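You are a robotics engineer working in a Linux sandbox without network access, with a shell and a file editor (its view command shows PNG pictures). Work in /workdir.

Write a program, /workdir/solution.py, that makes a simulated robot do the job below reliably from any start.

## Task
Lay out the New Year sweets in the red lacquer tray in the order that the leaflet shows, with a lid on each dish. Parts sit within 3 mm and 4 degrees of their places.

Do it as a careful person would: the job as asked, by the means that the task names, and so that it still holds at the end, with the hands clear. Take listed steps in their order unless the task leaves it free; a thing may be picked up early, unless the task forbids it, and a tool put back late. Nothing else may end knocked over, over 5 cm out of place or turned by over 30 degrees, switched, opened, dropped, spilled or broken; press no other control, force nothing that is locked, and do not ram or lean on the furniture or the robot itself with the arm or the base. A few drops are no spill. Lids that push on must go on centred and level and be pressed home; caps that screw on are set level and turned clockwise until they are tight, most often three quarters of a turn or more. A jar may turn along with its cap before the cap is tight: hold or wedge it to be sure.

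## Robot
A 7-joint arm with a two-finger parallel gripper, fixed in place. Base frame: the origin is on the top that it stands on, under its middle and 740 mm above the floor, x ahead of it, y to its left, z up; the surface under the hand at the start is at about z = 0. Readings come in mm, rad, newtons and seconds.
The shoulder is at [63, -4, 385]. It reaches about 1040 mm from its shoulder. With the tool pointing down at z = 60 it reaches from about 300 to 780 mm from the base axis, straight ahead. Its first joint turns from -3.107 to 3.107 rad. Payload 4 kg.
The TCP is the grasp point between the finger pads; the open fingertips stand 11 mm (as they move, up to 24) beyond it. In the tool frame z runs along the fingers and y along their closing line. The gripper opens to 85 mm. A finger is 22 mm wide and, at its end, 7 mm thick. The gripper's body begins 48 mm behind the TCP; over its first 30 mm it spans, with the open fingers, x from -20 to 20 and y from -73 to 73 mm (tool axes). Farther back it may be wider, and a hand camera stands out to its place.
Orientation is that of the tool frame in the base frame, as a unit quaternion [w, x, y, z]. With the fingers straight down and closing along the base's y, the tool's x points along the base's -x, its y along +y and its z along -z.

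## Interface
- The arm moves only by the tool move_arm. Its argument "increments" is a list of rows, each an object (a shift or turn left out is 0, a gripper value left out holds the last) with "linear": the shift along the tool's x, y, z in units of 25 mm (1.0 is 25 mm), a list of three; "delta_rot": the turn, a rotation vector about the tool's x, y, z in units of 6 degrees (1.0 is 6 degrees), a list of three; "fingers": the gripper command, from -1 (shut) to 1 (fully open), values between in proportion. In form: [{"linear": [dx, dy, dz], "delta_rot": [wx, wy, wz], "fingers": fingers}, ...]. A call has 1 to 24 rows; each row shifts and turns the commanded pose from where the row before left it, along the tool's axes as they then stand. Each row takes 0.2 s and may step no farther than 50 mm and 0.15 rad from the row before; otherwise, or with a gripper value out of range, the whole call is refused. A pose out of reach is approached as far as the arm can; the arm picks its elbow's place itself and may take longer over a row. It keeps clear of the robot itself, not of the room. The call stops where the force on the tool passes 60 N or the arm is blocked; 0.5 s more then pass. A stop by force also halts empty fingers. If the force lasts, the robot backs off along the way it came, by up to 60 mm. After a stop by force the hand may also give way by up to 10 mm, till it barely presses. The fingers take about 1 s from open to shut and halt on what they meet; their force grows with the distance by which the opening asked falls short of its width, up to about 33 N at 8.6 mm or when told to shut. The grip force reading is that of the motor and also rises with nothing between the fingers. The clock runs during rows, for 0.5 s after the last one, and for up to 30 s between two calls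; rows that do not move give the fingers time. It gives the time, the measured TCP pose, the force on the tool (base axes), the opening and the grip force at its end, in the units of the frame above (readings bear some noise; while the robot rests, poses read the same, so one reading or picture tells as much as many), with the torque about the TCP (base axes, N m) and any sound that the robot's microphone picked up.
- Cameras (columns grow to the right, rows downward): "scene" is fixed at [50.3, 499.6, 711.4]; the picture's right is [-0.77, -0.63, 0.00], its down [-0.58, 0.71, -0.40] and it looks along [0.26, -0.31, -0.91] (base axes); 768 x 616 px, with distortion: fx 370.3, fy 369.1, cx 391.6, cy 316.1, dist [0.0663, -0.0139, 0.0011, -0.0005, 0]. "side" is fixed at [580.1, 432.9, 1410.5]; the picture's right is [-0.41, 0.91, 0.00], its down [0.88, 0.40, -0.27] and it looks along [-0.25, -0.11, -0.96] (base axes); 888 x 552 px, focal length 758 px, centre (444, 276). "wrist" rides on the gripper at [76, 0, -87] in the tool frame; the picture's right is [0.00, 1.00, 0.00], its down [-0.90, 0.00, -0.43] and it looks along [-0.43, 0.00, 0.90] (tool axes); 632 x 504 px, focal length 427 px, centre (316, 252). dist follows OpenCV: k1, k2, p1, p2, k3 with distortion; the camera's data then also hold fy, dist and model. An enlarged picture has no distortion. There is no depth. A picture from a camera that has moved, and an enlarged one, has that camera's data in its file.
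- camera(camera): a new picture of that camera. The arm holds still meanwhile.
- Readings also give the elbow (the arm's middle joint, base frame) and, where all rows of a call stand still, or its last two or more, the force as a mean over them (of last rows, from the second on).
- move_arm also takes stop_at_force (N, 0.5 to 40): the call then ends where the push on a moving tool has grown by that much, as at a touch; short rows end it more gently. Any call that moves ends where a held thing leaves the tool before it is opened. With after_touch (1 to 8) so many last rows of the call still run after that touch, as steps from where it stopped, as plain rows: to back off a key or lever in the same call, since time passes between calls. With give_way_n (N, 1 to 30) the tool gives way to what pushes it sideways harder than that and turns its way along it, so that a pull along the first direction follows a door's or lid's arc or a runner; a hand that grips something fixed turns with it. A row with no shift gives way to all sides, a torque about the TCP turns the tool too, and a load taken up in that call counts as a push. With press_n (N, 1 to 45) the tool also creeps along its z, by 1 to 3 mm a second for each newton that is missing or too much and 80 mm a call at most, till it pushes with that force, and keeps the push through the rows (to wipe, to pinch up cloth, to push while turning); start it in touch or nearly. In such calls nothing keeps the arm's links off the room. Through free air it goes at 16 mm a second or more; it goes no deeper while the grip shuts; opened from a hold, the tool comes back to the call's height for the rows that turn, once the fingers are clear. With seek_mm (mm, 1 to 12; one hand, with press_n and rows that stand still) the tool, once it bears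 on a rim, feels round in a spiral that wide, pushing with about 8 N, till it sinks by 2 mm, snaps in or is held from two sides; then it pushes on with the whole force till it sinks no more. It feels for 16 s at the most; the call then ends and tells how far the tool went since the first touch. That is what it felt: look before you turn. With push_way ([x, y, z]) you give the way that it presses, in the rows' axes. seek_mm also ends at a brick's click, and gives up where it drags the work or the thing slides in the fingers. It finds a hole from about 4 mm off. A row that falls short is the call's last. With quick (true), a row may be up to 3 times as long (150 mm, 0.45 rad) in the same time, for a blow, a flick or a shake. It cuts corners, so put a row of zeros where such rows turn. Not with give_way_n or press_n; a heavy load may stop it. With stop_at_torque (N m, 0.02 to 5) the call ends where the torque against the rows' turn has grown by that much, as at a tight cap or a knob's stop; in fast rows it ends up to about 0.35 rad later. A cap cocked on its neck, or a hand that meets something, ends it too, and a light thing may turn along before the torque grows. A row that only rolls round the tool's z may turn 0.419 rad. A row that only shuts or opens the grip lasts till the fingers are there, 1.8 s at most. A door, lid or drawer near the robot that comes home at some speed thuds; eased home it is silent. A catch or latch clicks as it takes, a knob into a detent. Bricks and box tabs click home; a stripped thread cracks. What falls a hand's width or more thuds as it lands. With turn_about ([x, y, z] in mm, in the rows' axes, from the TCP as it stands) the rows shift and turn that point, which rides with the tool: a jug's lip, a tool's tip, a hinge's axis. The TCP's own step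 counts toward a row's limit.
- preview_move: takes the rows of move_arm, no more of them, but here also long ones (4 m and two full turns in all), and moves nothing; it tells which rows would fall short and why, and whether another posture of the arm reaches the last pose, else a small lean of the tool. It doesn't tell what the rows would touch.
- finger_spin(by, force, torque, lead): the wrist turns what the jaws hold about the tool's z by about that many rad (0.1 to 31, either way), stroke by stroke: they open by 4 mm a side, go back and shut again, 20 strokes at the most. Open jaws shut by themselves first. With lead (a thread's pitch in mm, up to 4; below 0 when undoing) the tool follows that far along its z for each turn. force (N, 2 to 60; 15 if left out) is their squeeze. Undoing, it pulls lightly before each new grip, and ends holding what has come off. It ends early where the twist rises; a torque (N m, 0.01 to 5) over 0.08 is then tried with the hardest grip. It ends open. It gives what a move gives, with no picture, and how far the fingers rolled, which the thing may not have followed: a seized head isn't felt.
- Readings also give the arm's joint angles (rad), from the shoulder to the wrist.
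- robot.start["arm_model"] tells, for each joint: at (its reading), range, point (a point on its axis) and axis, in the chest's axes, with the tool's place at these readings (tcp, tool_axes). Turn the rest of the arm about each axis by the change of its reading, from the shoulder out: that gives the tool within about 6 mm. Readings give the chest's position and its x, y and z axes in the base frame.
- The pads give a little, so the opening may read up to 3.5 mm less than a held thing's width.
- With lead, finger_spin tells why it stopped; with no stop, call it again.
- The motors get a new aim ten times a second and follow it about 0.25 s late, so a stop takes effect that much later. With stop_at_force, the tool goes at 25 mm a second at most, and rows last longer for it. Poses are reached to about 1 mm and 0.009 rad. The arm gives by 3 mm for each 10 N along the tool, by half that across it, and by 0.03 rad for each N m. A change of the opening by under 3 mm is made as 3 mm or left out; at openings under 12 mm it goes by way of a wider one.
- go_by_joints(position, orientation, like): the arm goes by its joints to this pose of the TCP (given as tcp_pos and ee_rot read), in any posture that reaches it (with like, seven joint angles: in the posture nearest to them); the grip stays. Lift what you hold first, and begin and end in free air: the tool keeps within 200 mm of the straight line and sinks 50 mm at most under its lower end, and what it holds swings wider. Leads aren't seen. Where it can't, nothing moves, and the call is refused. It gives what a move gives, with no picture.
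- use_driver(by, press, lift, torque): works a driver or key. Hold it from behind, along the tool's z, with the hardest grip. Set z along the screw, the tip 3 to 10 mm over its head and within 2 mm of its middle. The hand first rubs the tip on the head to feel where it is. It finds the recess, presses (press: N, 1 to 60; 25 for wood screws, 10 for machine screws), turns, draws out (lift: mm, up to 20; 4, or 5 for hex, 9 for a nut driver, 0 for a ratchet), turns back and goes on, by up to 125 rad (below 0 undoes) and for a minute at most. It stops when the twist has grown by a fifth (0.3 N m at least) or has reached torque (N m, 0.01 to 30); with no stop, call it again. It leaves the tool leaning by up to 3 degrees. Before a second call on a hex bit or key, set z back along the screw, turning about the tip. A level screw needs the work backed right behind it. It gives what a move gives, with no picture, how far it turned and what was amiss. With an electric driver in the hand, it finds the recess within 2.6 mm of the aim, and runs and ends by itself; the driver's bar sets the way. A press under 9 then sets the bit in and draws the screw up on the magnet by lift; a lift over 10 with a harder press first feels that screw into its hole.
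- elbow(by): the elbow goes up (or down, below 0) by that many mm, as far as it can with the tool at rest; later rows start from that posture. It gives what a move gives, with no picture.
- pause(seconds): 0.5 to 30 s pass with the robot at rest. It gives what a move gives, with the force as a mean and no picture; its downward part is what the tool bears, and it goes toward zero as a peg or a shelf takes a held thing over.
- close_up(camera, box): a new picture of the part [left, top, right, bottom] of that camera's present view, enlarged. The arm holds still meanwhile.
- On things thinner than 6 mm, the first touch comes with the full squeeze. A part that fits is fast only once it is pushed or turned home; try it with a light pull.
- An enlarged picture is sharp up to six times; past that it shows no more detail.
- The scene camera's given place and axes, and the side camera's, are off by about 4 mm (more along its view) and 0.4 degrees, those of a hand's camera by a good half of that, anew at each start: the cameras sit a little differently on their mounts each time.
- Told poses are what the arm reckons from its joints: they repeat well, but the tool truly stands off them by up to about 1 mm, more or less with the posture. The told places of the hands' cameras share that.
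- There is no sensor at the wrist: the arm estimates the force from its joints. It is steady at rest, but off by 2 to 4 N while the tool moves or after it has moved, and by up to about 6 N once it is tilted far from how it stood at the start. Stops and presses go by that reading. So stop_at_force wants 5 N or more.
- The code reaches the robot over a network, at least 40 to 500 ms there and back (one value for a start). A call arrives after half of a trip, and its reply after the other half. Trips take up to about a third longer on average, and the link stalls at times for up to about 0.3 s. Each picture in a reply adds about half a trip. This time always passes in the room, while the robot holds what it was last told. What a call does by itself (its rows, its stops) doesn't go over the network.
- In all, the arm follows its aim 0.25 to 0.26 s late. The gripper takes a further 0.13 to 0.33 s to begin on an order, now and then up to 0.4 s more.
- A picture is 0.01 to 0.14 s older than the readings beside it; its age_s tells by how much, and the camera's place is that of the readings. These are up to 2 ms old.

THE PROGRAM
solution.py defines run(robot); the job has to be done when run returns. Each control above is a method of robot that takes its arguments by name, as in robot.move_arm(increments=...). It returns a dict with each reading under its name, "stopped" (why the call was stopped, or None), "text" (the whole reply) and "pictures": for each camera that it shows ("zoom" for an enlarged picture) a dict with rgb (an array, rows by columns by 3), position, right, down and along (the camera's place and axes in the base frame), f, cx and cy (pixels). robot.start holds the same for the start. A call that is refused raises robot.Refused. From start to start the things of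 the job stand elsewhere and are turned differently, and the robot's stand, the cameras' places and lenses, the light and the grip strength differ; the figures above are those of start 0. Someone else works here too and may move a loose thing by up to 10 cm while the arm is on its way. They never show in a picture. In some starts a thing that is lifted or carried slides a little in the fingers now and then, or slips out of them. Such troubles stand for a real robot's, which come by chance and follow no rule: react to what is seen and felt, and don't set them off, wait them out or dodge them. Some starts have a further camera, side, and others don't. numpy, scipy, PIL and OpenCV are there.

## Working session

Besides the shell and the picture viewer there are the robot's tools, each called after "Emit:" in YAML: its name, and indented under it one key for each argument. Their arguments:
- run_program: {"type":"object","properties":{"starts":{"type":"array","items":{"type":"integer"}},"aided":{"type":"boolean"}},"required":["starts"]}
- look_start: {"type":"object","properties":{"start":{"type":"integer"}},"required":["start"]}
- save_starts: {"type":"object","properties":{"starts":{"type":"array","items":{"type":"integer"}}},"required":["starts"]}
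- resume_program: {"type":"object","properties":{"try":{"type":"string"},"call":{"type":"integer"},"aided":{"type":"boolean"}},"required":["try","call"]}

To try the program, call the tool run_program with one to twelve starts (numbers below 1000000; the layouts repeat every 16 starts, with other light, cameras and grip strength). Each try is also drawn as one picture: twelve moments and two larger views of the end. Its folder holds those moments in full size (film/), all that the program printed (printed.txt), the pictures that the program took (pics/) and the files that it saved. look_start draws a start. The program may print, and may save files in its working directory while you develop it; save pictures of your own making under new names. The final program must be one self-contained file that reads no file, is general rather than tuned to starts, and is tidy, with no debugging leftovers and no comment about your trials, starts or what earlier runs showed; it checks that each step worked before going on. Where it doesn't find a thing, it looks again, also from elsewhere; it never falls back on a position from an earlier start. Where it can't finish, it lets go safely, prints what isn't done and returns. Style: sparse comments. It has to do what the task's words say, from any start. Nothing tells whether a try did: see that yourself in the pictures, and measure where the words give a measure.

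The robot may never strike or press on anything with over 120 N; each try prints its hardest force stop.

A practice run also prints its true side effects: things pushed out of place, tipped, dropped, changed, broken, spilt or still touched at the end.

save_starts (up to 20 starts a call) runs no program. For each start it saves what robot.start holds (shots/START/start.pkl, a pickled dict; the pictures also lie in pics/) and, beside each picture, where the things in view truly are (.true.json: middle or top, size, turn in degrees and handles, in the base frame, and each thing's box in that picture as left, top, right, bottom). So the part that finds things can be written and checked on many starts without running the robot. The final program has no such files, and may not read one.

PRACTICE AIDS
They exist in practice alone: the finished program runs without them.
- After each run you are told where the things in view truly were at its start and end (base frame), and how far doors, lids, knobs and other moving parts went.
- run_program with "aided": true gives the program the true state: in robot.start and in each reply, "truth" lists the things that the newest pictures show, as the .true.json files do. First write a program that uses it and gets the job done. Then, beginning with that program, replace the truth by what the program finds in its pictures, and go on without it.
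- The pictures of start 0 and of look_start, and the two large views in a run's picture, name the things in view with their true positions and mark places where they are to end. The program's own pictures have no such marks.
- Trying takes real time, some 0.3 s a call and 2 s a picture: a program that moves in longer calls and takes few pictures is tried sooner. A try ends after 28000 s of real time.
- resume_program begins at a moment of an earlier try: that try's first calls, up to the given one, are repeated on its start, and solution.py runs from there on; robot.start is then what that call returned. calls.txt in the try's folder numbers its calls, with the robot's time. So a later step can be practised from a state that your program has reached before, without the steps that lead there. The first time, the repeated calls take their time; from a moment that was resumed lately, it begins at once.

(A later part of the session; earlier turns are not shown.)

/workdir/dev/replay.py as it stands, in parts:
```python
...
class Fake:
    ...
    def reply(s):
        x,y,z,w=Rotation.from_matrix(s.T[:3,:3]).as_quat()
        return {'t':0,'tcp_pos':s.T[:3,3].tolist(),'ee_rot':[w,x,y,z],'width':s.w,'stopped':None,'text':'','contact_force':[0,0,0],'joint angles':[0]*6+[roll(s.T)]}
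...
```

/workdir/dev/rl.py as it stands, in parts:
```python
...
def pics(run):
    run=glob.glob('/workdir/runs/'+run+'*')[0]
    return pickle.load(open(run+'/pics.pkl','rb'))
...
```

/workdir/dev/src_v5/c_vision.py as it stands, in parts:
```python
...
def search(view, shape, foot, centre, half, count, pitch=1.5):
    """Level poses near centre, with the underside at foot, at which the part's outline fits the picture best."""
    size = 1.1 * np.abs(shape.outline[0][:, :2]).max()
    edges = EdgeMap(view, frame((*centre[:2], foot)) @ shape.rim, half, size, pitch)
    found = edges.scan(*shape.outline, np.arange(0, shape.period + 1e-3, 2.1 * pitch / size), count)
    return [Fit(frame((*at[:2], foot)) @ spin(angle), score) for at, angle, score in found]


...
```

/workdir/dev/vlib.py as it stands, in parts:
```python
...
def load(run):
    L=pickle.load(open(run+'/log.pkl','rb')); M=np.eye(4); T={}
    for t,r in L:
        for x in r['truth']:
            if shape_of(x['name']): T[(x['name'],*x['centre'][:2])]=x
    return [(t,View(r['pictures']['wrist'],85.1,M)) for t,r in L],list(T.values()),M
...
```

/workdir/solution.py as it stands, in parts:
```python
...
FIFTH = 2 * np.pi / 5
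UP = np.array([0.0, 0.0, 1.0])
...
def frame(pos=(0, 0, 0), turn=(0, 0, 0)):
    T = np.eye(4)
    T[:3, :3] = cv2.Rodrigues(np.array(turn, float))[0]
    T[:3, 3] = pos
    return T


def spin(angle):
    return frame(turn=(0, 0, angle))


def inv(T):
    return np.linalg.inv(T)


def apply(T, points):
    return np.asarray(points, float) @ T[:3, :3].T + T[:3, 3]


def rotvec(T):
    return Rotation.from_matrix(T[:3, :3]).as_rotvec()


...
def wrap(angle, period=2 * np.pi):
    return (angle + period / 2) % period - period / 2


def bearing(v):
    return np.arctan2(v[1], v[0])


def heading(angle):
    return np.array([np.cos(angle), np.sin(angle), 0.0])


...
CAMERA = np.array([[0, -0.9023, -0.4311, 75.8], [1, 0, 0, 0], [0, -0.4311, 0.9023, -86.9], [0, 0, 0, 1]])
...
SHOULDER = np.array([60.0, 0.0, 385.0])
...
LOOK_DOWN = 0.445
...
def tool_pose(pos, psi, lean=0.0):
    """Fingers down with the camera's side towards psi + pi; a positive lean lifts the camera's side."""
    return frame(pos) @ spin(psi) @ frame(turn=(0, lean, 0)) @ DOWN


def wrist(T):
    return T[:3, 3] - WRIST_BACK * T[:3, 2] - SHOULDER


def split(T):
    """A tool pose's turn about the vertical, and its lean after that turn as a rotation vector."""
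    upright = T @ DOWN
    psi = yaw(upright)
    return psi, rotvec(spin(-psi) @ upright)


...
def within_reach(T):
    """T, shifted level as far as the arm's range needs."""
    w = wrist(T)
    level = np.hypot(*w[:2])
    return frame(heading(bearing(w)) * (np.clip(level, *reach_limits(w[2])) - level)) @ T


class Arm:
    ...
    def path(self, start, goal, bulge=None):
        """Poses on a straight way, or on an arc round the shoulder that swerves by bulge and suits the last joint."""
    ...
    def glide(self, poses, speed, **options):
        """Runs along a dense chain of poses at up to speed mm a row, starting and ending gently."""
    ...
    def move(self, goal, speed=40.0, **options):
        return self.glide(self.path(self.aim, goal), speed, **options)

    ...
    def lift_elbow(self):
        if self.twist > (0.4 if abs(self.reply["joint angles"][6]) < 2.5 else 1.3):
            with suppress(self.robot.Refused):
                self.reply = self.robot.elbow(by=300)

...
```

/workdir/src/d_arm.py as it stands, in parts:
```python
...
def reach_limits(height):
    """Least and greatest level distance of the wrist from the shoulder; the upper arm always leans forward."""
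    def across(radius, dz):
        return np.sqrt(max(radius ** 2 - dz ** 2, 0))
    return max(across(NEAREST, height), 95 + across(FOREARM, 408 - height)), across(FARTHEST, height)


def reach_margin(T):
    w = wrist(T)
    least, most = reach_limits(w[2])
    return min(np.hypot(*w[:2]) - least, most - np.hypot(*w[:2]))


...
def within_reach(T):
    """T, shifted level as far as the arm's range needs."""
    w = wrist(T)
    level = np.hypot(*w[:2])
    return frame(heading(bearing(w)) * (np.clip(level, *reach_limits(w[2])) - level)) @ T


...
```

View /workdir/shots/316/pics/000_side.png

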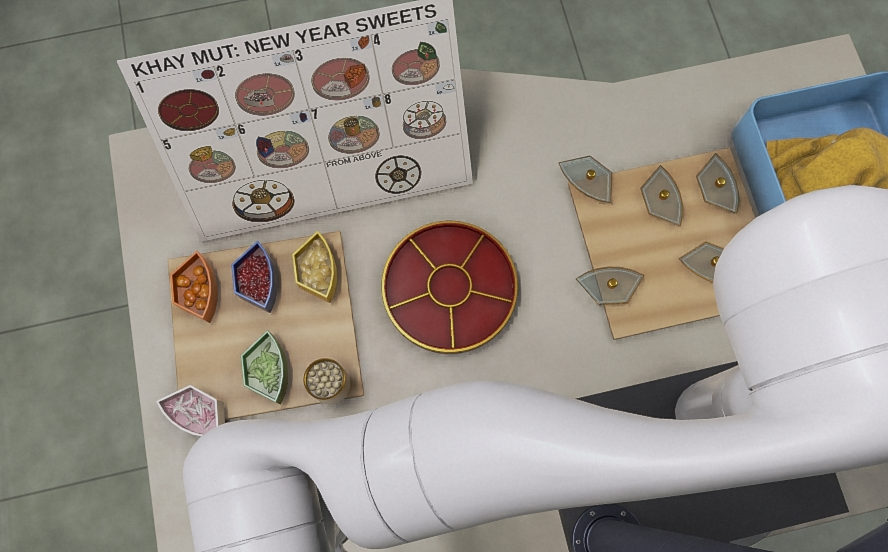

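```bash
cd /workdir && python - <<'E'
import solution as S, numpy as np
from solution import *
def pose(spot,distance,psi,lean=0.):
    T = tool_pose((0, 0, 0), psi, lean)
    return within_reach(frame(spot - apply(T @ CAMERA, distance * UP)) @ T)
for radius,height in ((450,530),(570,420),(380,400)):
    for b in (1.45,-1.55):
        T=pose(SHOULDER*(1,1,0)+radius*heading(b),height,b-np.pi/2,LOOK_DOWN)
        print(radius,b,T[:3,3].round(),round(bearing(wrist(T)),2),wrist(T).round())
for r in (200,300,470,700):
  for b in (1.2,1.35,1.5):
    spot=SHOULDER*(1,1,0)+r*heading(b)
    print(r,b,[round(float(bearing(wrist(pose(spot+30*UP,330,bearing(SHOULDER-spot)+t)))),2) for t in (2,0,-2)])
E
grep -h "robot's body" runs/*/printed.txt runs/*/log.txt | cut -c1-200 | sort | uniq -c | head; grep -l "robot's body" runs/*/printed.txt runs/*/log.txt
python - <<'E'
import json,glob,numpy as np
B=[]
for f in glob.glob('/workdir/shots/*/pics/000_scene.true.json'):
    d=json.load(open(f))
    d=d if isinstance(d,list) else d.get('things',d)
    for x in d:
        c=x.get('centre')
        if c and any(k in x['name'] for k in('dish','cup','lid','tray')): B.append((round(np.arctan2(c[1],c[0]-60),2),round(np.hypot(c[1],c[0]-60)),x['name'],f.split('/')[3]))
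B.sort(); print(B[:3],B[-5:])
E
```

```text
450 1.45 [145. 443. 419.] 1.1 [217. 427. 313.]
450 -1.55 [  39. -451.  419.] -1.9 [-154. -453.  313.]
570 1.45 [159. 562. 309.] 1.17 [231. 546. 203.]
570 -1.55 [  41. -571.  309.] -1.83 [-152. -573.  203.]
380 1.45 [136. 374. 289.] 1.04 [209. 357. 183.]
380 -1.55 [  37. -381.  289.] -1.96 [-156. -383.  183.]
200 1.2 [1.54, 1.2, 0.86]
200 1.35 [1.69, 1.35, 1.01]
200 1.5 [1.84, 1.5, 1.16]
300 1.2 [1.42, 1.2, 0.98]
300 1.35 [1.57, 1.35, 1.13]
300 1.5 [1.72, 1.5, 1.28]
470 1.2 [1.34, 1.2, 1.06]
470 1.35 [1.49, 1.35, 1.21]
470 1.5 [1.64, 1.5, 1.36]
700 1.2 [1.29, 1.2, 1.11]
700 1.35 [1.44, 1.35, 1.26]
700 1.5 [1.59, 1.5, 1.41]
      1 -0.45 263 would fall short: row 2 (row 2: the arm would meet the robot's body; short by 5.0 mm and 0.0 rad; no clear posture reaches the last pose from here; it does with the tool 
      5 Trying again: stopped in row 1: the arm was blocked (arm near the robot's body); the commanded pose is now the measured one
      1 Trying again: stopped in row 2: the arm was blocked (arm near the robot's body); the commanded pose is now the measured one
runs/007_start0/printed.txt
runs/029_start316/printed.txt
[(np.float64(-1.72), 343, 'clear petal lid', '14'), (np.float64(-1.72), 343, 'clear petal lid', '206'), (np.float64(-1.72), 343, 'clear petal lid', '222')] [(np.float64(1.41), 468, 'green sweet dish', '228'), (np.float64(1.41), 468, 'green sweet dish', '4'), (np.float64(1.44), 582, 'white sweet dish', '212'), (np.float64(1.44), 582, 'white sweet dish', '228'), (np.float64(1.44), 582, 'white sweet dish', '4')]
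```

```bash
cd /workdir && cat dev/build.sh; grep -n "robot's body" runs/007_start0/printed.txt | cut -c1-500; dev/build.sh final; cat >> solution.py <<'E'


def run(robot):
    np.set_printoptions(precision=2, suppress=True, linewidth=200)
    arm = Arm(robot)
    def show(tag, r):
        print(tag, np.round(arm.reply['tcp_pos']), 'b %.2f' % bearing(wrist(arm.pose)), 'el', np.round(arm.reply['elbow']), 'q', np.array(arm.reply['joint angles'])[:3], (r or '')[:70])
    def prev(T):
        step = inv(arm.aim) @ T
        t = robot.preview_move(increments=[{"linear": (step[:3, 3] / 25).tolist(), "delta_rot": (rotvec(step) / np.radians(6)).tolist()}])['text']
        return t[:160]
    for d in ((0,0,40),(40,0,0),(0,40,0),(0,0,-40),(0,-40,0)):
        print(d, prev(frame(d) @ arm.aim))
    T = frame(SHOULDER) @ spin(-0.35) @ frame(-SHOULDER) @ arm.aim
    show('swing', arm.glide(arm.path(arm.aim, T, 0), 40))
    for r, z in ((340, 130), (470, 130), (600, 130), (340, 330), (470, 330), (600, 300)):
        P = lambda b: tool_pose(SHOULDER * (1, 1, 0) + r * heading(b) + z * UP, b + np.pi)
        s = arm.move(within_reach(P(1.15)))
        arm.lift_elbow()
        for b in np.arange(1.3, 1.95, 0.05):
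            s = arm.move(within_reach(P(b)), 20)
            if s: break
        show(f'r{r} z{z}', s)
        show('   back', arm.glide(arm.path(arm.aim, within_reach(P(1.15)), 0), 40))
E
```

```text
#!/bin/bash
cd /workdir
cat src/a_geom.py src/b_shapes.py src/c_vision.py src/c2_find.py src/d_arm.py src/e_plan.py src/f_job.py > solution.py
[ "$1" = final ] || cat dev/hook.py >> solution.py
python -m pyflakes solution.py 2>/dev/null || python -c "import ast;ast.parse(open('solution.py').read())"
28:-0.45 263 would fall short: row 2 (row 2: the arm would meet the robot's body; short by 5.0 mm and 0.0 rad; no clear posture reaches the last pose from here; it does with the tool 
```

Emit:
run_program:
  starts: [316]

```text
start 316: the program ran to its end; ended at 122 s after 93 calls; force stops 0; side effects: none; picture: runs/031_start316/film.png
truly, at the start (base frame, mm): red lacquer tray middle [326.0, 281.0, 10.0], turned 80.0 degrees; white sweet dish middle [226.0, 665.0, 25.0], turned 139.0 degrees; clear petal lid middle [445.0, 36.0, 20.0], turned 126.0 degrees; orange sweet dish middle [402.0, 643.0, 25.0], turned -93.0 degrees; clear petal lid middle [389.0, -62.0, 20.0], turned -90.0 degrees; green sweet dish middle [264.0, 562.0, 25.0], turned -93.0 degrees; clear petal lid middle [389.0, -150.0, 20.0], turned -90.0 degrees; yellow sweet dish middle [393.0, 467.0, 25.0], turned -93.0 degrees; clear petal lid middle [274.0, 52.0, 20.0], turned -10.0 degrees; blue sweet dish middle [397.0, 555.0, 25.0], turned -93.0 degrees; clear petal lid middle [272.0, -105.0, 20.0], turned 145.0 degrees; gold lotus seed cup middle [224.0, 478.0, 39.0], turned -37.0 degrees; sweet dish board middle [331.0, 558.0, 4.0], turned -93.0 degrees
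truly, at the end (base frame, mm): red lacquer tray middle [326.0, 281.0, 10.0], turned 80.0 degrees; white sweet dish middle [226.0, 665.0, 25.0], turned 139.0 degrees; clear petal lid middle [445.0, 36.0, 20.0], turned 126.0 degrees; orange sweet dish middle [402.0, 643.0, 25.0], turned -93.0 degrees; clear petal lid middle [389.0, -62.0, 20.0], turned -90.0 degrees; green sweet dish middle [264.0, 562.0, 25.0], turned -93.0 degrees; clear petal lid middle [389.0, -150.0, 20.0], turned -90.0 degrees; yellow sweet dish middle [393.0, 467.0, 25.0], turned -93.0 degrees; clear petal lid middle [274.0, 52.0, 20.0], turned -10.0 degrees; blue sweet dish middle [397.0, 555.0, 25.0], turned -93.0 degrees; clear petal lid middle [272.0, -105.0, 20.0], turned 145.0 degrees; gold lotus seed cup middle [224.0, 478.0, 39.0], turned -37.0 degrees; sweet dish board middle [331.0, 558.0, 4.0], turned -93.0 degrees; sweet tray leaflet middle [575.0, 420.0, 133.0], turned -90.0 degrees
(0, 0, 40) every row is in reach
(40, 0, 0) every row is in reach
(0, 40, 0) every row is in reach
(0, 0, -40) every row is in reach
(0, -40, 0) every row is in reach
swing [216. 427. 332.] b 1.22 el [120. 158. 770.] q [1.24 0.41 0.04] 
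r340 z130 [-50. 323. 130.] b 1.90 el [ 19. 233. 733.] q [ 1.77  0.6  -0.17] 
   back [199. 310. 130.] b 1.15 el [177. 204. 734.] q [ 1.07  0.59 -0.09] 
r470 z130 [-92. 444. 130.] b 1.90 el [ 19. 288. 689.] q [ 1.73  0.77 -0.25] 
   back [252. 429. 130.] b 1.15 el [204. 248. 692.] q [ 1.06  0.75 -0.13] 
r600 z130 [-134.  568.  130.] b 1.90 el [ -1. 345. 618.] q [ 1.76  0.99 -0.27] 
   back [306. 547. 130.] b 1.15 el [230. 302. 623.] q [ 1.07  0.97 -0.15] 
r340 z330 [ 23. 367. 330.] b 1.67 el [ 94. 101. 792.] q [ 1.31  0.26 -0.44] stopped in row 2: the arm was blocked (arm near the robot's body); the
   back [212. 336. 330.] b 1.15 el [122.  78. 794.] q [ 0.95  0.24 -0.23] 
r470 z330 [-92. 446. 331.] b 1.90 el [ 60. 197. 757.] q [ 1.6   0.49 -0.46] 
   back [252. 429. 329.] b 1.15 el [166. 154. 762.] q [ 1.    0.46 -0.23] 
r600 z300 [-133.  568.  300.] b 1.90 el [ 13. 299. 677.] q [ 1.75  0.81 -0.35] 
   back [304. 549. 300.] b 1.15 el [209. 259. 681.] q [ 1.07  0.79 -0.18]
```

```bash
cd /workdir && python - <<'E'
import re
p='src/d_arm.py'; s=open(p).read()
s=s.replace('''def reach_margin(T):
    w = wrist(T)
    least, most = reach_limits(w[2])
    return min(np.hypot(*w[:2]) - least, most - np.hypot(*w[:2]))
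''','''def leftmost(height):
    """The wrist's greatest bearing; farther round, a raised arm meets the post on the robot's stand."""
    return 1.3 + max(0, 200 - height) / 300


def reach_margin(T):
    w = wrist(T)
    level, (least, most) = np.hypot(*w[:2]), reach_limits(w[2])
    return min(level - least, most - level, level * (leftmost(w[2]) - bearing(w)))
''')
s=s.replace('''    level = np.hypot(*w[:2])
    return frame(heading(bearing(w)) * (np.clip(level, *reach_limits(w[2])) - level)) @ T
''','''    level = np.clip(np.hypot(*w[:2]), *reach_limits(w[2]))
    return frame(level * heading(min(bearing(w), leftmost(w[2]))) - w * (1, 1, 0)) @ T
''')
open(p,'w').write(s)
E
dev/build.sh final; cat src/b_shapes.py | head -80; python - <<'E'
import pickle,glob,numpy as np,sys
sys.path.insert(0,'/workdir')
for f in sorted(glob.glob('/workdir/runs/02*/pics.pkl')):
    try: P=pickle.load(open(f,'rb'))
    except Exception as e: print(f,e); continue
    t=P[-1].get('truth')
    print(f.split('/')[3], bool(t), end='; ')
E
```

```text
# ---------------------------------------------------------------- shapes of the parts

TRAY_HEIGHT, TRAY_FLOOR, SLOT_RADIUS = 20.0, 10.0, 63.0
DISH_HEIGHT, DISH_WIDTH = 34.0, 57.0
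CUP_HEIGHT, CUP_RADIUS = 62.0, 27.9
LID_HEIGHT, LID_LIP, LID_PLATE, KNOB_RADIUS = 23.0, 5.0, 7.2, 7.0
BOARD_TOP = 8.0
CREASE, RIM, GOLD, PALE = range(4)


def normals(corners):
    """The outward direction of each side of an anticlockwise polygon."""
    return unit(np.roll(corners, -1, 0) - corners)[:, ::-1] * (1, -1)


def petal(inset=0.0):
    """Corners of a dish or lid, anticlockwise: six chords of the outer arc, then the inner flat."""
    a = np.linspace(-0.598, 0.598, 7)
    corners = np.r_[np.c_[91.8 * np.cos(a) - 63.25, 91.8 * np.sin(a)], [[-28.55, 21.65], [-28.55, -21.65]]]
    out = normals(corners)
    before = np.roll(out, 1, 0)
    return corners - inset * (out + before) / (1 + (out * before).sum(1))[:, None]


def line(a, b, spacing=3.0):
    """Points along an edge, and its direction at each."""
    a, b = np.array(a, float), np.array(b, float)
    n = max(2, int(np.linalg.norm(b - a) / spacing))
    return a + (b - a) * ((np.arange(n) + 0.7) / (n + 0.4))[:, None], np.tile(unit(b - a), (n, 1))


def polygon(corners, z, spacing=3.0):
    sides = [line((*a, z), (*b, z), spacing) for a, b in zip(corners, np.roll(corners, -1, 0))]
    return tuple(np.concatenate(x) for x in zip(*sides))


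def circle(radius, z, spacing=3.0):
    a = np.linspace(0, 2 * np.pi, int(2 * np.pi * radius / spacing), endpoint=False)
    return np.c_[radius * np.cos(a), radius * np.sin(a), np.full(len(a), z)], np.c_[-np.sin(a), np.cos(a), 0 * a]


def edge(curve, kind=CREASE, half=0.0, side=0):
    """Rows of point, direction, kind, half width and side (1: seen from outside only, -1: from inside only)."""
    return np.c_[curve[0], curve[1], np.tile([kind, half, side], (len(curve[0]), 1))]


@dataclass
class Shape:
    name: str
    rows: np.ndarray
    outline: tuple
    height: float
    good: float
    period: float = 2 * np.pi
    barrel: tuple = None
    walls: np.ndarray = None
    flank: np.ndarray = None

    def __post_init__(self):
        self.rim = frame(UP * self.outline[0][:, 2].mean())
        self.middle = frame(UP * self.height / 2)
        self.flip = frame(UP * self.height, (np.pi, 0, 0))
        self.body = np.concatenate([self.outline[0][::3] * (1, 1, 0) + z * UP for z in (0, self.rim[2, 3] + 1)])

    def steepness(self, eye):
        """The sine of the angle from which an eye point, in the part's frame, looks down on its top."""
        return unit(eye - self.rim[:3, 3])[2]

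    def hides(self, points, eye):
        """Which points lie behind this part's body, or behind a lid's frame; all are given in the part's frame."""
        out = normals(self.walls)
        if self.name == "lid":
            through = points + (eye - points) * (LID_PLATE - points[:, 2:]) / (eye[2] - points[:, 2:])
            inset = ((out * self.walls).sum(1) - through[:, :2] @ out.T).min(1)
            return (inset > -2.5) & (inset < 8) & (points[:, 2] < LID_LIP + 1)
        faces = np.r_[np.c_[out, 0 * out[:, 0]], [UP, -UP]]
        room = np.r_[(out * self.walls).sum(1) + 1, self.height + 1, 0] - points @ faces.T
        rate = (eye - points) @ faces.T + 1e-9
        enter = np.where(rate < 0, room / rate, 0).max(1)
021_start103 False; 021_start217 False; 021_start218 False; 021_start219 False; 021_start221 False; 021_start230 False; 021_start233 False; 021_start238 False; 022_start58 True; 022_start59 True; 022_start60 True; 022_start61 True; 022_start62 True; 022_start63 True; 023_start65 True; 023_start69 True; 025_start311 False; 026_start230 True; 026_start311 True; 026_start63 True; 027_start311 True; 027_start63 True; 
```

```bash
cd /workdir && cat > dev/y1.py <<'E'
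import pickle,glob,numpy as np,sys
sys.path.insert(0,'/workdir')
from solution import *
np.set_printoptions(precision=1,suppress=True,linewidth=200)
def errs(t):
    tray=[x for x in t if 'lacquer' in x['name']][0]
    c=np.array(tray['centre'][:2]); y=np.radians(tray['yaw'])+np.pi/2+FIFTH/2
    out={}
    for x in t:
        k='dish' if 'sweet dish' in x['name'] and 'board' not in x['name'] else 'lid' if 'petal lid' in x['name'] else None
        if not k: continue
        d=np.array(x['centre'][:2])-c
        if np.linalg.norm(d)>90: continue
        s=np.round(wrap(np.arctan2(d[1],d[0])-y)/FIFTH); a=y+s*FIFTH
        R=np.array([[np.cos(a),np.sin(a)],[-np.sin(a),np.cos(a)]])
        out[k,int(s)%5]=np.r_[R@d-(63,0),np.degrees(wrap(np.radians(x['yaw'])-a))]
    return out
D=[];Lr=[];Li=[]
for f in sorted(sum((glob.glob(f'/workdir/runs/{r}*/pics.pkl') for r in sys.argv[1:]),[])):
    t=pickle.load(open(f,'rb'))[-1].get('truth')
    if not t: continue
    e=errs(t)
    for s in range(5):
        if ('dish',s) in e: D.append(e['dish',s])
        if ('lid',s) in e: Li.append(e['lid',s])
        if ('lid',s) in e and ('dish',s) in e: Lr.append(e['lid',s]-e['dish',s])
print(t[0])
for n,A in (('dish',D),('lid',Li),('lid-dish',Lr)):
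    A=np.array(A); print(n,len(A),'mean',A.mean(0),'sd',A.std(0),'top',np.sort(np.hypot(A[:,0],A[:,1]))[-6:],np.sort(abs(A[:,2]))[-4:])
E
python dev/y1.py 022 023 026 027
```

```text
{'name': 'red lacquer tray', 'centre': [238.0, 218.0, 10.0], 'size': [198.0, 198.0, 20.0], 'yaw': -2.0, 'tilt': 0, 'foot_top_z': [0.0, 20.0]}
dish 65 mean [0.1 0.1 0. ] sd [0.7 0.9 0.5] top [1.6 1.9 1.9 1.9 2.1 2.1] [1. 1. 1. 2.]
lid 65 mean [0.1 0.1 0. ] sd [0.9 1.2 0.7] top [2.4 2.4 2.4 2.6 2.6 2.9] [1. 1. 2. 2.]
lid-dish 65 mean [ 0. -0. -0.] sd [0.7 0.6 0.5] top [1.4 1.4 1.4 1.4 1.4 1.4] [1. 1. 1. 1.]
```

```bash
cd /workdir && sed -n 80,138p src/b_shapes.py; grep -n "def track" -A22 src/c_vision.py src/c2_find.py | cut -d- -f3- | cut -c1-170; grep -h "^SET" runs/02[1236]*/log.txt | python -c "
import sys,re,numpy as np
D=[];L=[]
for l in sys.stdin:
    v=np.array(re.search(r'\[(.*?)\]',l).group(1).split(),float)
    (L if 'lid on' in l else D if 'cup' not in l else []).append(v)
for A in (D,L):
    A=np.array(A);print(len(A),A.mean(0).round(2),A.std(0).round(2),np.sort(np.hypot(A[:,0],A[:,1]))[-5:].round(1))
"
```

```text
        enter = np.where(rate < 0, room / rate, 0).max(1)
        leave = np.where(rate > 0, room / rate, 1).min(1)
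        return np.maximum(enter, 0) < leave

    def edges(self, eye):
        """The edges that show from this eye point, given in the part's frame."""
        def facing(rows):
            return (np.cross(rows[:, 3:6], UP) * unit(eye - rows[:, :3])).sum(1)

        steep, shown = self.steepness(eye), []
        if steep > 0.3 or self.flank is None:
            shown.append(self.rows[(self.rows[:, 8] == 0) | (facing(self.rows) * self.rows[:, 8] > 0.12)])
        else:
            shown.append(self.flank[(facing(self.flank) > 0.05) | ((eye[2] - self.flank[:, 2]) * (self.flank[:, 2] - 1) > 0)])
        if self.barrel and np.hypot(*eye[:2]) > self.barrel[0] + 35:
            radius, low, high = self.barrel
            for sign in (-1, 1):
                foot = radius * heading(bearing(eye) + sign * np.arccos(radius / np.hypot(*eye[:2])))
                shown.append(edge(line(foot + low * UP, foot + high * UP)))
        elif not self.barrel and self.walls is not None and abs(steep) < 0.55:
            front = ((eye[:2] - self.walls) * normals(self.walls)).sum(1) > 0
            shown += [edge(line((*c, 0), (*c, self.height))) for c in self.walls[front != np.roll(front, 1)]]
        return np.concatenate(shown)


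def make_tray():
    rows = [edge(circle(96.8, 19.8, 5), GOLD, 1.7), edge(circle(30.9, 16.7), GOLD, 1.75)]
    for k in range(5):
        d = heading((k + 0.5) * FIFTH)
        rows.append(edge(line(35 * d + 16.0 * UP, 89 * d + 16.0 * UP), GOLD, 1.45))
    rows = np.concatenate(rows)
    return Shape("tray", rows, (rows[:, :3], rows[:, 3:6]), TRAY_HEIGHT, 0.75, FIFTH)


def make_dish():
    rim = polygon(petal(1.6), DISH_HEIGHT - 0.9)
    rows = [edge(rim, RIM, 1.3), edge(polygon(petal(0.15), 0, 4), side=1)]
    flank = np.concatenate([edge(polygon(petal(0.15), z, 4)) for z in (0, DISH_HEIGHT)])
    return Shape("dish", np.concatenate(rows), rim, DISH_HEIGHT, 0.9, walls=petal(), flank=flank)


def make_cup():
    rim = circle(26.4, CUP_HEIGHT - 2)
    rows = [edge(rim, GOLD, 1.6), edge(circle(CUP_RADIUS, 0.3), side=1)]
    walls = circle(CUP_RADIUS, 0, 11)[0][:, :2]
    flank = np.concatenate([edge(circle(CUP_RADIUS, z)) for z in (0.3, CUP_HEIGHT - 0.3)])
    return Shape("cup", np.concatenate(rows), rim, CUP_HEIGHT, 0.78, 0.0, (CUP_RADIUS, 6, CUP_HEIGHT - 8), walls, flank)


def make_lid():
    rim = polygon(petal(1.05), LID_PLATE)
    rows = [edge(rim, GOLD, 1.0), edge(polygon(petal(5.0), LID_LIP, 4), PALE, 0.8),
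            edge(circle(KNOB_RADIUS - 0.5, LID_HEIGHT - 2.2, 2), side=-1)]
    return Shape("lid", np.concatenate(rows), rim, LID_HEIGHT, 0.88, barrel=(KNOB_RADIUS, 9, 19), walls=petal())


TRAY, DISH, CUP, LID = make_tray(), make_dish(), make_cup(), make_lid()

SHAPES = {**dict.fromkeys(ORDER, DISH), "cup": CUP, "lid": LID}
src/c_vision.py:225:def track(shape, guess, view, sigmas, others=(), loose=LOOSE):
    """Fits a part close to the guess, unless it fits clearly better elsewhere."""
    near = best_of(fit(shape, guess, [view], spread, sigmas, guess, others) for spread in (0.7, 1.2, 2.0))
    if near.score > shape.good:
        return near
    far = refine(shape, [guess], [view], 3, loose, guess, others, 6)
    # A tray cannot turn on the spot: that would be a false match of its few dividers in view.
    return far if far.score > near.score + 0.12 and (shape is not TRAY or gap(far.pose, near.pose) > 2) else near


def calibrate(pose, views, mount):
    """Finds the camera's true mount (changed in place) and the tray's pose from views all round the tray."""
    sigmas = np.r_[[3.0] * 3, [0.005] * 3, 50, 50, 0.3, 0.001, 0.001, 1]
    level = frame(pose[:3, 3] * (1, 1, 0)) @ spin(yaw(pose))
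    for s in (4, 3, 2, 2, 1.4, 1, 0.7, 0.5, 0.5):
        found = [m for m in (v.match(TRAY, pose, s) for v in views) if m]
        jacobian = np.concatenate([np.c_[m.by_camera, m.by_part] for m in found])
        miss, weight = (np.concatenate([getattr(m, key) for m in found]) for key in ("miss", "weight"))
        step = robust_step(jacobian, miss, weight / 2.6, s, np.r_[-offset(np.eye(4), mount), offset(pose, level)], sigmas)
        mount[:] = mount @ frame(step[:3], step[3:6])
        pose = stepped(pose, step[6:])
    return Fit(pose, np.concatenate([m.hit for m in found]).mean(), 1.0)

96 [ 0.   -0.03  0.   -0.02  0.  ] [0.52 0.55 0.   0.18 0.  ] [1.2 1.3 1.3 1.5 1.6]
104 [ 0.13  0.04  0.   -0.07  0.  ] [0.64 0.5  0.   0.23 0.  ] [1.4 1.4 1.4 1.8 2. ]
```

```bash
cd /workdir && dev/build.sh final && python dev/names.py; tail -3 solution.py; cp -r src dev/src_v6
```

```text
unused ['_', '__init__', '__post_init__']
undefined []
attrs? []
long [] lines 1586

def run(robot):
    Job(robot).run()
```

Emit:
run_program:
  starts: [316,232,224,228]

```text
start 316: the program ran to its end; ended at 520 s after 328 calls; force stops 0; side effects: none; picture: runs/032_start316/film.png
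truly, at the start (base frame, mm): red lacquer tray middle [326.0, 281.0, 10.0], turned 80.0 degrees; white sweet dish middle [226.0, 665.0, 25.0], turned 139.0 degrees; clear petal lid middle [445.0, 36.0, 20.0], turned 126.0 degrees; orange sweet dish middle [402.0, 643.0, 25.0], turned -93.0 degrees; clear petal lid middle [389.0, -62.0, 20.0], turned -90.0 degrees; green sweet dish middle [264.0, 562.0, 25.0], turned -93.0 degrees; clear petal lid middle [389.0, -150.0, 20.0], turned -90.0 degrees; yellow sweet dish middle [393.0, 467.0, 25.0], turned -93.0 degrees; clear petal lid middle [274.0, 52.0, 20.0], turned -10.0 degrees; blue sweet dish middle [397.0, 555.0, 25.0], turned -93.0 degrees; clear petal lid middle [272.0, -105.0, 20.0], turned 145.0 degrees; gold lotus seed cup middle [224.0, 478.0, 39.0], turned -37.0 degrees; sweet dish board middle [331.0, 558.0, 4.0], turned -93.0 degrees
truly, at the end (base frame, mm): red lacquer tray middle [326.0, 281.0, 10.0], turned 80.0 degrees; white sweet dish middle [270.0, 253.0, 27.0], turned -153.0 degrees; clear petal lid middle [357.0, 338.0, 50.0], turned 61.0 degrees; orange sweet dish middle [337.0, 219.0, 27.0], turned -81.0 degrees; clear petal lid middle [284.0, 327.0, 50.0], turned 135.0 degrees; green sweet dish middle [389.0, 271.0, 27.0], turned -10.0 degrees; clear petal lid middle [338.0, 220.0, 50.0], turned -81.0 degrees; yellow sweet dish middle [357.0, 338.0, 27.0], turned 62.0 degrees; clear petal lid middle [390.0, 270.0, 50.0], turned -9.0 degrees; blue sweet dish middle [283.0, 326.0, 27.0], turned 135.0 degrees; clear petal lid middle [270.0, 254.0, 50.0], turned -153.0 degrees; gold lotus seed cup middle [327.0, 282.0, 41.0], turned -56.0 degrees; sweet tray leaflet middle [575.0,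 420.0, 133.0], turned -90.0 degrees; sweet dish board middle [331.0, 558.0, 4.0], turned -93.0 degrees; dish lid board middle [322.0, -62.0, 4.0], turned -90.0 degrees
All is in place.

start 232: the program ran to its end; ended at 586 s after 328 calls; force stops 0; side effects: none; picture: runs/032_start232/film.png
truly, at the start (base frame, mm): red lacquer tray middle [287.0, 264.0, 10.0], turned -98.0 degrees; white sweet dish middle [262.0, 693.0, 24.0], turned -21.0 degrees; clear petal lid middle [392.0, 62.0, 20.0], turned 41.0 degrees; orange sweet dish middle [389.0, 657.0, 25.0], turned -100.0 degrees; clear petal lid middle [369.0, -47.0, 20.0], turned -86.0 degrees; green sweet dish middle [257.0, 558.0, 25.0], turned -92.0 degrees; clear petal lid middle [375.0, -135.0, 20.0], turned -86.0 degrees; yellow sweet dish middle [355.0, 461.0, 25.0], turned -113.0 degrees; clear petal lid middle [229.0, 32.0, 20.0], turned -86.0 degrees; blue sweet dish middle [391.0, 554.0, 25.0], turned -92.0 degrees; clear petal lid middle [235.0, -107.0, 20.0], turned -13.0 degrees; gold lotus seed cup middle [183.0, 442.0, 37.0], turned -47.0 degrees; sweet dish board middle [324.0, 556.0, 4.0], turned -92.0 degrees
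truly, at the end (base frame, mm): red lacquer tray middle [287.0, 264.0, 10.0], turned -98.0 degrees; white sweet dish middle [224.0, 274.0, 27.0], turned 172.0 degrees; clear petal lid middle [225.0, 274.0, 50.0], turned 172.0 degrees; orange sweet dish middle [260.0, 208.0, 27.0], turned -117.0 degrees; clear petal lid middle [260.0, 208.0, 50.0], turned -117.0 degrees; green sweet dish middle [333.0, 220.0, 27.0], turned -45.0 degrees; clear petal lid middle [344.0, 294.0, 50.0], turned 28.0 degrees; yellow sweet dish middle [343.0, 293.0, 27.0], turned 28.0 degrees; clear petal lid middle [334.0, 220.0, 50.0], turned -44.0 degrees; blue sweet dish middle [277.0, 327.0, 27.0], turned 100.0 degrees; clear petal lid middle [278.0, 327.0, 50.0], turned 100.0 degrees; gold lotus seed cup middle [288.0, 264.0, 41.0], turned -85.0 degrees; sweet dish board middle [324.0, 556.0, 4.0], turned -92.0 degrees; sweet tray leaflet middle [574.0, 435.0, 133.0], turned -90.0 degrees; dish lid board middle [302.0, -51.0, 4.0], turned -86.0 degrees
All is in place.

start 224: the program ran to its end; ended at 584 s after 348 calls; force stops 0; side effects: none; picture: runs/032_start224/film.png
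truly, at the start (base frame, mm): red lacquer tray middle [307.0, 270.0, 10.0], turned -97.0 degrees; white sweet dish middle [194.0, 659.0, 25.0], turned 179.0 degrees; clear petal lid middle [420.0, 78.0, 20.0], turned -50.0 degrees; orange sweet dish middle [319.0, 676.0, 25.0], turned 109.0 degrees; clear petal lid middle [401.0, -39.0, 20.0], turned 99.0 degrees; green sweet dish middle [241.0, 545.0, 25.0], turned -82.0 degrees; clear petal lid middle [358.0, -134.0, 20.0], turned -92.0 degrees; yellow sweet dish middle [353.0, 444.0, 25.0], turned -76.0 degrees; clear petal lid middle [217.0, 41.0, 20.0], turned -102.0 degrees; blue sweet dish middle [374.0, 564.0, 25.0], turned -82.0 degrees; clear petal lid middle [231.0, -75.0, 20.0], turned 55.0 degrees; gold lotus seed cup middle [253.0, 458.0, 39.0], turned -82.0 degrees; sweet dish board middle [307.0, 555.0, 4.0], turned -82.0 degrees
truly, at the end (base frame, mm): red lacquer tray middle [307.0, 270.0, 10.0], turned -97.0 degrees; white sweet dish middle [247.0, 278.0, 27.0], turned 174.0 degrees; clear petal lid middle [283.0, 213.0, 50.0], turned -114.0 degrees; orange sweet dish middle [282.0, 213.0, 27.0], turned -114.0 degrees; clear petal lid middle [356.0, 229.0, 50.0], turned -42.0 degrees; green sweet dish middle [355.0, 228.0, 27.0], turned -42.0 degrees; clear petal lid middle [297.0, 333.0, 50.0], turned 101.0 degrees; yellow sweet dish middle [363.0, 301.0, 27.0], turned 29.0 degrees; clear petal lid middle [365.0, 301.0, 50.0], turned 29.0 degrees; blue sweet dish middle [296.0, 332.0, 27.0], turned 102.0 degrees; clear petal lid middle [247.0, 279.0, 50.0], turned 174.0 degrees; gold lotus seed cup middle [308.0, 271.0, 41.0], turned -103.0 degrees; sweet tray leaflet middle [564.0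, 427.0, 133.0], turned -90.0 degrees; dish lid board middle [294.0, -44.0, 4.0], turned -92.0 degrees; sweet dish board middle [307.0, 555.0, 4.0], turned -82.0 degrees
Trying again: the white dish slipped out of the fingers
All is in place.

start 228: the program ran to its end; ended at 737 s after 388 calls; force stops 0; side effects: none; picture: runs/032_start228/film.png
truly, at the start (base frame, mm): red lacquer tray middle [279.0, 191.0, 10.0], turned 74.0 degrees; white sweet dish middle [136.0, 577.0, 24.0], turned -176.0 degrees; clear petal lid middle [401.0, 1.0, 19.0], turned -104.0 degrees; orange sweet dish middle [359.0, 616.0, 24.0], turned -88.0 degrees; clear petal lid middle [344.0, -122.0, 20.0], turned -91.0 degrees; green sweet dish middle [134.0, 462.0, 24.0], turned -71.0 degrees; clear petal lid middle [336.0, -194.0, 20.0], turned -91.0 degrees; yellow sweet dish middle [300.0, 390.0, 25.0], turned -67.0 degrees; clear petal lid middle [210.0, -1.0, 20.0], turned 100.0 degrees; blue sweet dish middle [335.0, 480.0, 25.0], turned -90.0 degrees; clear petal lid middle [176.0, -123.0, 20.0], turned -59.0 degrees; gold lotus seed cup middle [244.0, 580.0, 39.0], turned 125.0 degrees; sweet tray leaflet middle [525.0, 370.0, 133.0], turned -90.0 degrees; dish lid board middle [270.0, -105.0, 4.0], turned -91.0 degrees
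truly, at the end (base frame, mm): red lacquer tray middle [279.0, 191.0, 10.0], turned 74.0 degrees; white sweet dish middle [220.0, 170.0, 27.0], turned -160.0 degrees; clear petal lid middle [315.0, 244.0, 50.0], turned 56.0 degrees; orange sweet dish middle [281.0, 128.0, 27.0], turned -87.0 degrees; clear petal lid middle [340.0, 174.0, 50.0], turned -16.0 degrees; green sweet dish middle [340.0, 174.0, 27.0], turned -16.0 degrees; clear petal lid middle [240.0, 242.0, 50.0], turned 129.0 degrees; yellow sweet dish middle [315.0, 244.0, 27.0], turned 56.0 degrees; clear petal lid middle [221.0, 170.0, 50.0], turned -160.0 degrees; blue sweet dish middle [241.0, 241.0, 27.0], turned 129.0 degrees; clear petal lid middle [281.0, 128.0, 50.0], turned -87.0 degrees; gold lotus seed cup middle [279.0, 192.0, 41.0], turned 100.0 degrees; sweet tray leaflet middle [525.0, 370.0, 133.0], turned -90.0 degrees; dish lid board middle [270.0, -105.0, 4.0], turned -91.0 degrees; sweet dish board middle [268.0, 479.0, 4.0], turned -90.0 degrees
Trying again: the blue dish is not where it was
All is in place.
```

```bash
cd /workdir; grep -n "^SET" runs/021_start233/log.txt | head -12; awk '/^PLAN/{n++} n==8' runs/021_start233/log.txt | cut -c1-190 | tail -22
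```

```text
42:SET white [-0.64  0.49  0.    0.19  0.  ] t 132.4 cpu 446
71:SET orange [0.24 1.6  0.   0.44 0.  ] t 174.2 cpu 505
100:SET green [ 0.9  -0.35  0.   -0.29  0.  ] t 212.0 cpu 553
129:SET yellow [-0.3  -0.69  0.   -0.17  0.  ] t 250.6 cpu 602
158:SET blue [-0.22 -0.14  0.    0.03  0.  ] t 290.6 cpu 647
187:SET cup [-0.6  -0.51  0.   -0.    0.  ] t 331.6 cpu 693
214:SET lid on blue [ 0.11 -0.64  0.    0.08  0.  ] t 374.0 cpu 735
241:SET lid on yellow [ 0.42  0.03  0.   -0.13  0.  ] t 419.9 cpu 786
268:SET lid on white [-0.69 -0.26  0.    0.39  0.  ] t 459.4 cpu 833
295:SET lid on green [0.76 0.13 0.   0.   0.  ] t 505.1 cpu 885
322:SET lid on orange [-0.67  0.74  0.    0.22  0.  ] t 543.7 cpu 935
    mv n2 t391 [ 388.6 -199.6   63.2] miss [-0.2  0.4 -0.1] [-0.  -0.2 -0.1] F [ 1. -2. -1.] w 30.4 q [ 0.2 -0.6 -0.7] 
    mv n7 t393 [ 389.  -200.1   43. ] miss [ 0.2 -0.1 -0. ] [-0.  -0.2 -0.1] F [1. 1. 0.] w 30.4 q [ 0.2 -0.6 -0.7] 
    mv n1 t395 [ 388.9 -200.    43. ] miss [-0.1  0.1 -0. ] [-0.  -0.1 -0.1] F [1. 1. 0.] w 13.6 q [ 0.2 -0.6 -0.7] 
    mv n5 t396 [ 388.9 -200.1   73.1] miss [-0.  -0.1  0.1] [-0.  -0.1 -0. ] F [ 0.  0. -0.] w 13.6 q [ 0.3 -0.6 -0.7] 
  fit pic60 lid [ 389.65 -200.5    37.8   -89.89    0.  ] score 0.84 share 0.72 d [-0.  -0.  -0.2] [ 0.1  0.1 -0.1] 
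    mv n3 t399 [ 388.6 -199.8   93.4] miss [-0.3  0.3  0.2] [-0. -0. -0.] F [-1. -1.  0.] w 13.6 q [ 0.3 -0.6 -0.7] 
    mv n22 t404 [333.4 229.5 126.1] miss [-0.9  0.2  0.1] [-0.   0.2  0.2] F [0. 0. 0.] w 13.6 q [-0.   0.1 -0.3] 
  fit pic61 lid [334.2  228.47  90.85  37.94   0.07] score 0.89 share 0.72 d [0. 0. 0.] [-0. -0. -0.] 
  fit pic61 dish [369.3  243.79  10.    37.71   0.  ] score 1.00 share 0.95 d [-0.  -0.4  0.1] [ 0.  0. -0.] 
    mv n4 t407 [369.8 243.3 126.1] miss [ 0.5 -0.4 -0.1] [-0.1  0.3  0.2] F [-1. -1.  0.] w 13.6 q [-0.   0.1 -0.3] 
    mv n4 t409 [369.4 243.7  98.6] miss [ 0.1 -0.  -0.6] [-0.1  0.3  0.2] F [ 0.  0. -0.] w 13.6 q [-0.   0.1 -0.3] 
  fit pic62 lid [369.86 243.38  63.63  37.87   0.15] score 0.91 share 0.72 d [-0. -0.  0.] [-0. -0. -0.] 
  fit pic62 dish [369.32 243.89   9.98  37.7    0.  ] score 0.87 share 0.73 d [ 0.   0.1 -0. ] [-0.  0. -0.] 
    mv n3 t411 [369.5 243.9  87.6] miss [0.1 0.  0.5] [ 0.2 -0.1  0. ] F [ 0. -1.  0.] w 13.6 q [-0.   0.1 -0.3] 
    mv n2 t412 [369.5 243.8  83.3] miss [ 0.1 -0.1 -0.3] [ 0.2 -0.1  0. ] F [ 0. -1.  1.] w 13.6 q [-0.   0.1 -0.3] 
    mv n2 t413 [369.1 244.5  80.7] miss [-0.3  0.6  0.1] [-0.1 -0.2 -0.3] F [-0. -1.  1.] w 13.6 q [-0.   0.1 -0.3] 
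    mv n7 t416 [369.4 243.9  73.1] miss [0. 0. 4.] [-0.1 -0.1 -0.3] F [-0. -1.  2.] w 13.6 q [-0.   0.1 -0.3] stopped in row 7: the force on the tool changed by as much as was asked; the com
    mv n1 t417 [369.4 243.9  73.1] miss [0. 0. 0.] [ 0. -0.  0.] F [-0. -1.  1.] w 24.5 q [-0.   0.1 -0.3] 
    mv n5 t418 [369.  243.4 102.3] miss [-0.4 -0.5 -0.1] [ 0.  -0.1  0. ] F [-1.  0. -2.] w 24.5 q [-0.   0.1 -0.3] 
    mv n3 t420 [341.8 232.2 167.6] miss [0.7 0.2 0.4] [ 0.  -0.1  0. ] F [ 0.  1. -0.] w 24.5 q [-0.   0.  -0.3] 
  fit pic63 lid [369.62 244.17  38.88  37.57   0.  ] score 0.69 share 1.00 d [ 0.3  0.3 -0.1] [ 0.  -0.  -0.1] 
SET lid on yellow [ 0.42  0.03  0.   -0.13  0.  ] t 419.9 cpu 786
```

```bash
cd /workdir && cat > dev/y2.py <<'E'
import re,glob,sys,numpy as np
np.set_printoptions(precision=2,suppress=True,linewidth=200)
num=lambda s:np.array(s.split(),float)
A={'dish':[],'lid':[]}
for f in sorted(sum((glob.glob(f'runs/{r}*/log.txt') for r in sys.argv[1:]),[])):
    ls=open(f).read().split('\n'); rows=[]
    for i,l in enumerate(ls):
        if not l.startswith('SET') or 'cup' in l: continue
        k='lid' if 'lid on' in l else 'dish'
        v=num(re.search(r'\[(.*?)\]',l).group(1))
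        j=i-1
        while j>i-9 and 'stopped' not in ls[j]: j-=1
        if 'stopped' not in ls[j]: continue
        fit=[x for x in ls[j:i] if 'fit' in x and ' '+k+' ' in x]
        if not fit: continue
        pose=num(re.search(r'\[(.*?)\]',fit[0]).group(1)); a=np.radians(pose[3])
        R=np.array([[np.cos(a),-np.sin(a)],[np.sin(a),np.cos(a)]])
        b=[num(x) for x in re.findall(r'\[(.*?)\]',ls[j])]
        prev=[num(x) for x in re.findall(r'\[(.*?)\]',ls[j-1])]
        rows.append(np.r_[R@v[:2],b[1][:2],prev[1][:2],b[3][:2]]); A[k].append(rows[-1])
    if rows: print(f[5:-8],len(rows),np.mean(rows,0)[:6])
for k,X in A.items():
    X=np.array(X); print(k,len(X),'mean',X.mean(0),'sd',X.std(0))
    for c in (0,1):
        M=X[:,[2+c,4+c,6+c]]; co=np.linalg.lstsq(np.c_[M,np.ones(len(M))],X[:,c],rcond=None)[0]; print('  coef',co,'res',(X[:,c]-np.c_[M,np.ones(len(M))]@co).std().round(2))
E
python dev/y2.py 018 021 022 023 026 027
```

```text
018_start102 10 [ 0.04 -0.67  0.14 -0.22  0.21  0.01]
018_start103 2 [ 0.31 -0.04 -0.3  -0.55  0.3   0.  ]
018_start104 10 [-0.41  0.69  0.1   0.24 -0.13  0.04]
018_start105 9 [ 0.4   0.03  0.1   0.31 -0.06 -0.28]
018_start96 11 [0.22 0.99 0.16 0.17 0.03 0.02]
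018_start97 10 [ 0.78 -0.18  0.16 -0.03 -0.06 -0.09]
018_start98 10 [ 0.58 -0.08  0.14  0.31 -0.19 -0.18]
018_start99 10 [-0.48  0.05  0.03 -0.02  0.09 -0.03]
021_start103 10 [ 0.16  0.34  0.02  0.12  0.   -0.12]
021_start217 10 [ 0.8  -0.1   0.17  0.03  0.04  0.04]
021_start218 10 [ 0.04  0.35  0.18  0.   -0.21 -0.09]
021_start219 10 [ 0.5   0.73  0.01  0.07  0.31 -0.19]
021_start221 10 [-0.    0.51  0.11  0.24  0.15  0.04]
021_start230 10 [ 0.6  -0.04  0.18 -0.18 -0.21  0.16]
021_start233 10 [ 0.62 -0.18  0.06 -0.01  0.01  0.05]
021_start238 10 [-0.3  -0.25  0.32 -0.06  0.08 -0.07]
022_start58 9 [ 0.49  0.06  0.34 -0.02 -0.09 -0.06]
022_start59 10 [-0.35 -0.17  0.1  -0.07  0.23 -0.11]
022_start60 10 [0.63 0.21 0.45 0.24 0.17 0.01]
022_start61 10 [ 0.74  0.02  0.09  0.02 -0.24 -0.15]
022_start62 10 [ 0.2   0.2   0.12  0.16 -0.   -0.01]
022_start63 10 [ 0.4   0.39 -0.06  0.12 -0.05  0.07]
023_start65 10 [ 0.23  0.27 -0.11 -0.11 -0.05  0.26]
023_start69 11 [-0.21  0.53  0.15  0.04  0.1   0.15]
026_start230 13 [ 0.57  0.05  0.12 -0.12  0.01  0.1 ]
026_start311 12 [ 0.1   0.17  0.19  0.22 -0.17  0.12]
026_start63 13 [0.39 0.28 0.02 0.14 0.15 0.05]
027_start311 13 [ 0.26  0.12  0.17  0.1   0.07 -0.12]
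027_start63 12 [ 0.5   0.37  0.3   0.08  0.11 -0.1 ]
dish 143 mean [ 0.18  0.16  0.09  0.03 -0.01 -0.   -0.13 -0.24] sd [0.53 0.46 0.4  0.39 0.39 0.4  0.95 0.89]
  coef [ 0.56 -0.08 -0.03  0.13] res 0.48
  coef [ 0.57 -0.04 -0.04  0.13] res 0.4
lid 152 mean [ 0.35  0.18  0.17  0.08  0.04 -0.02  0.04 -0.27] sd [0.53 0.53 0.38 0.37 0.45 0.38 1.03 1.  ]
  coef [ 0.5  -0.03 -0.11  0.27] res 0.48
  coef [ 0.7   0.2  -0.02  0.12] res 0.47
```

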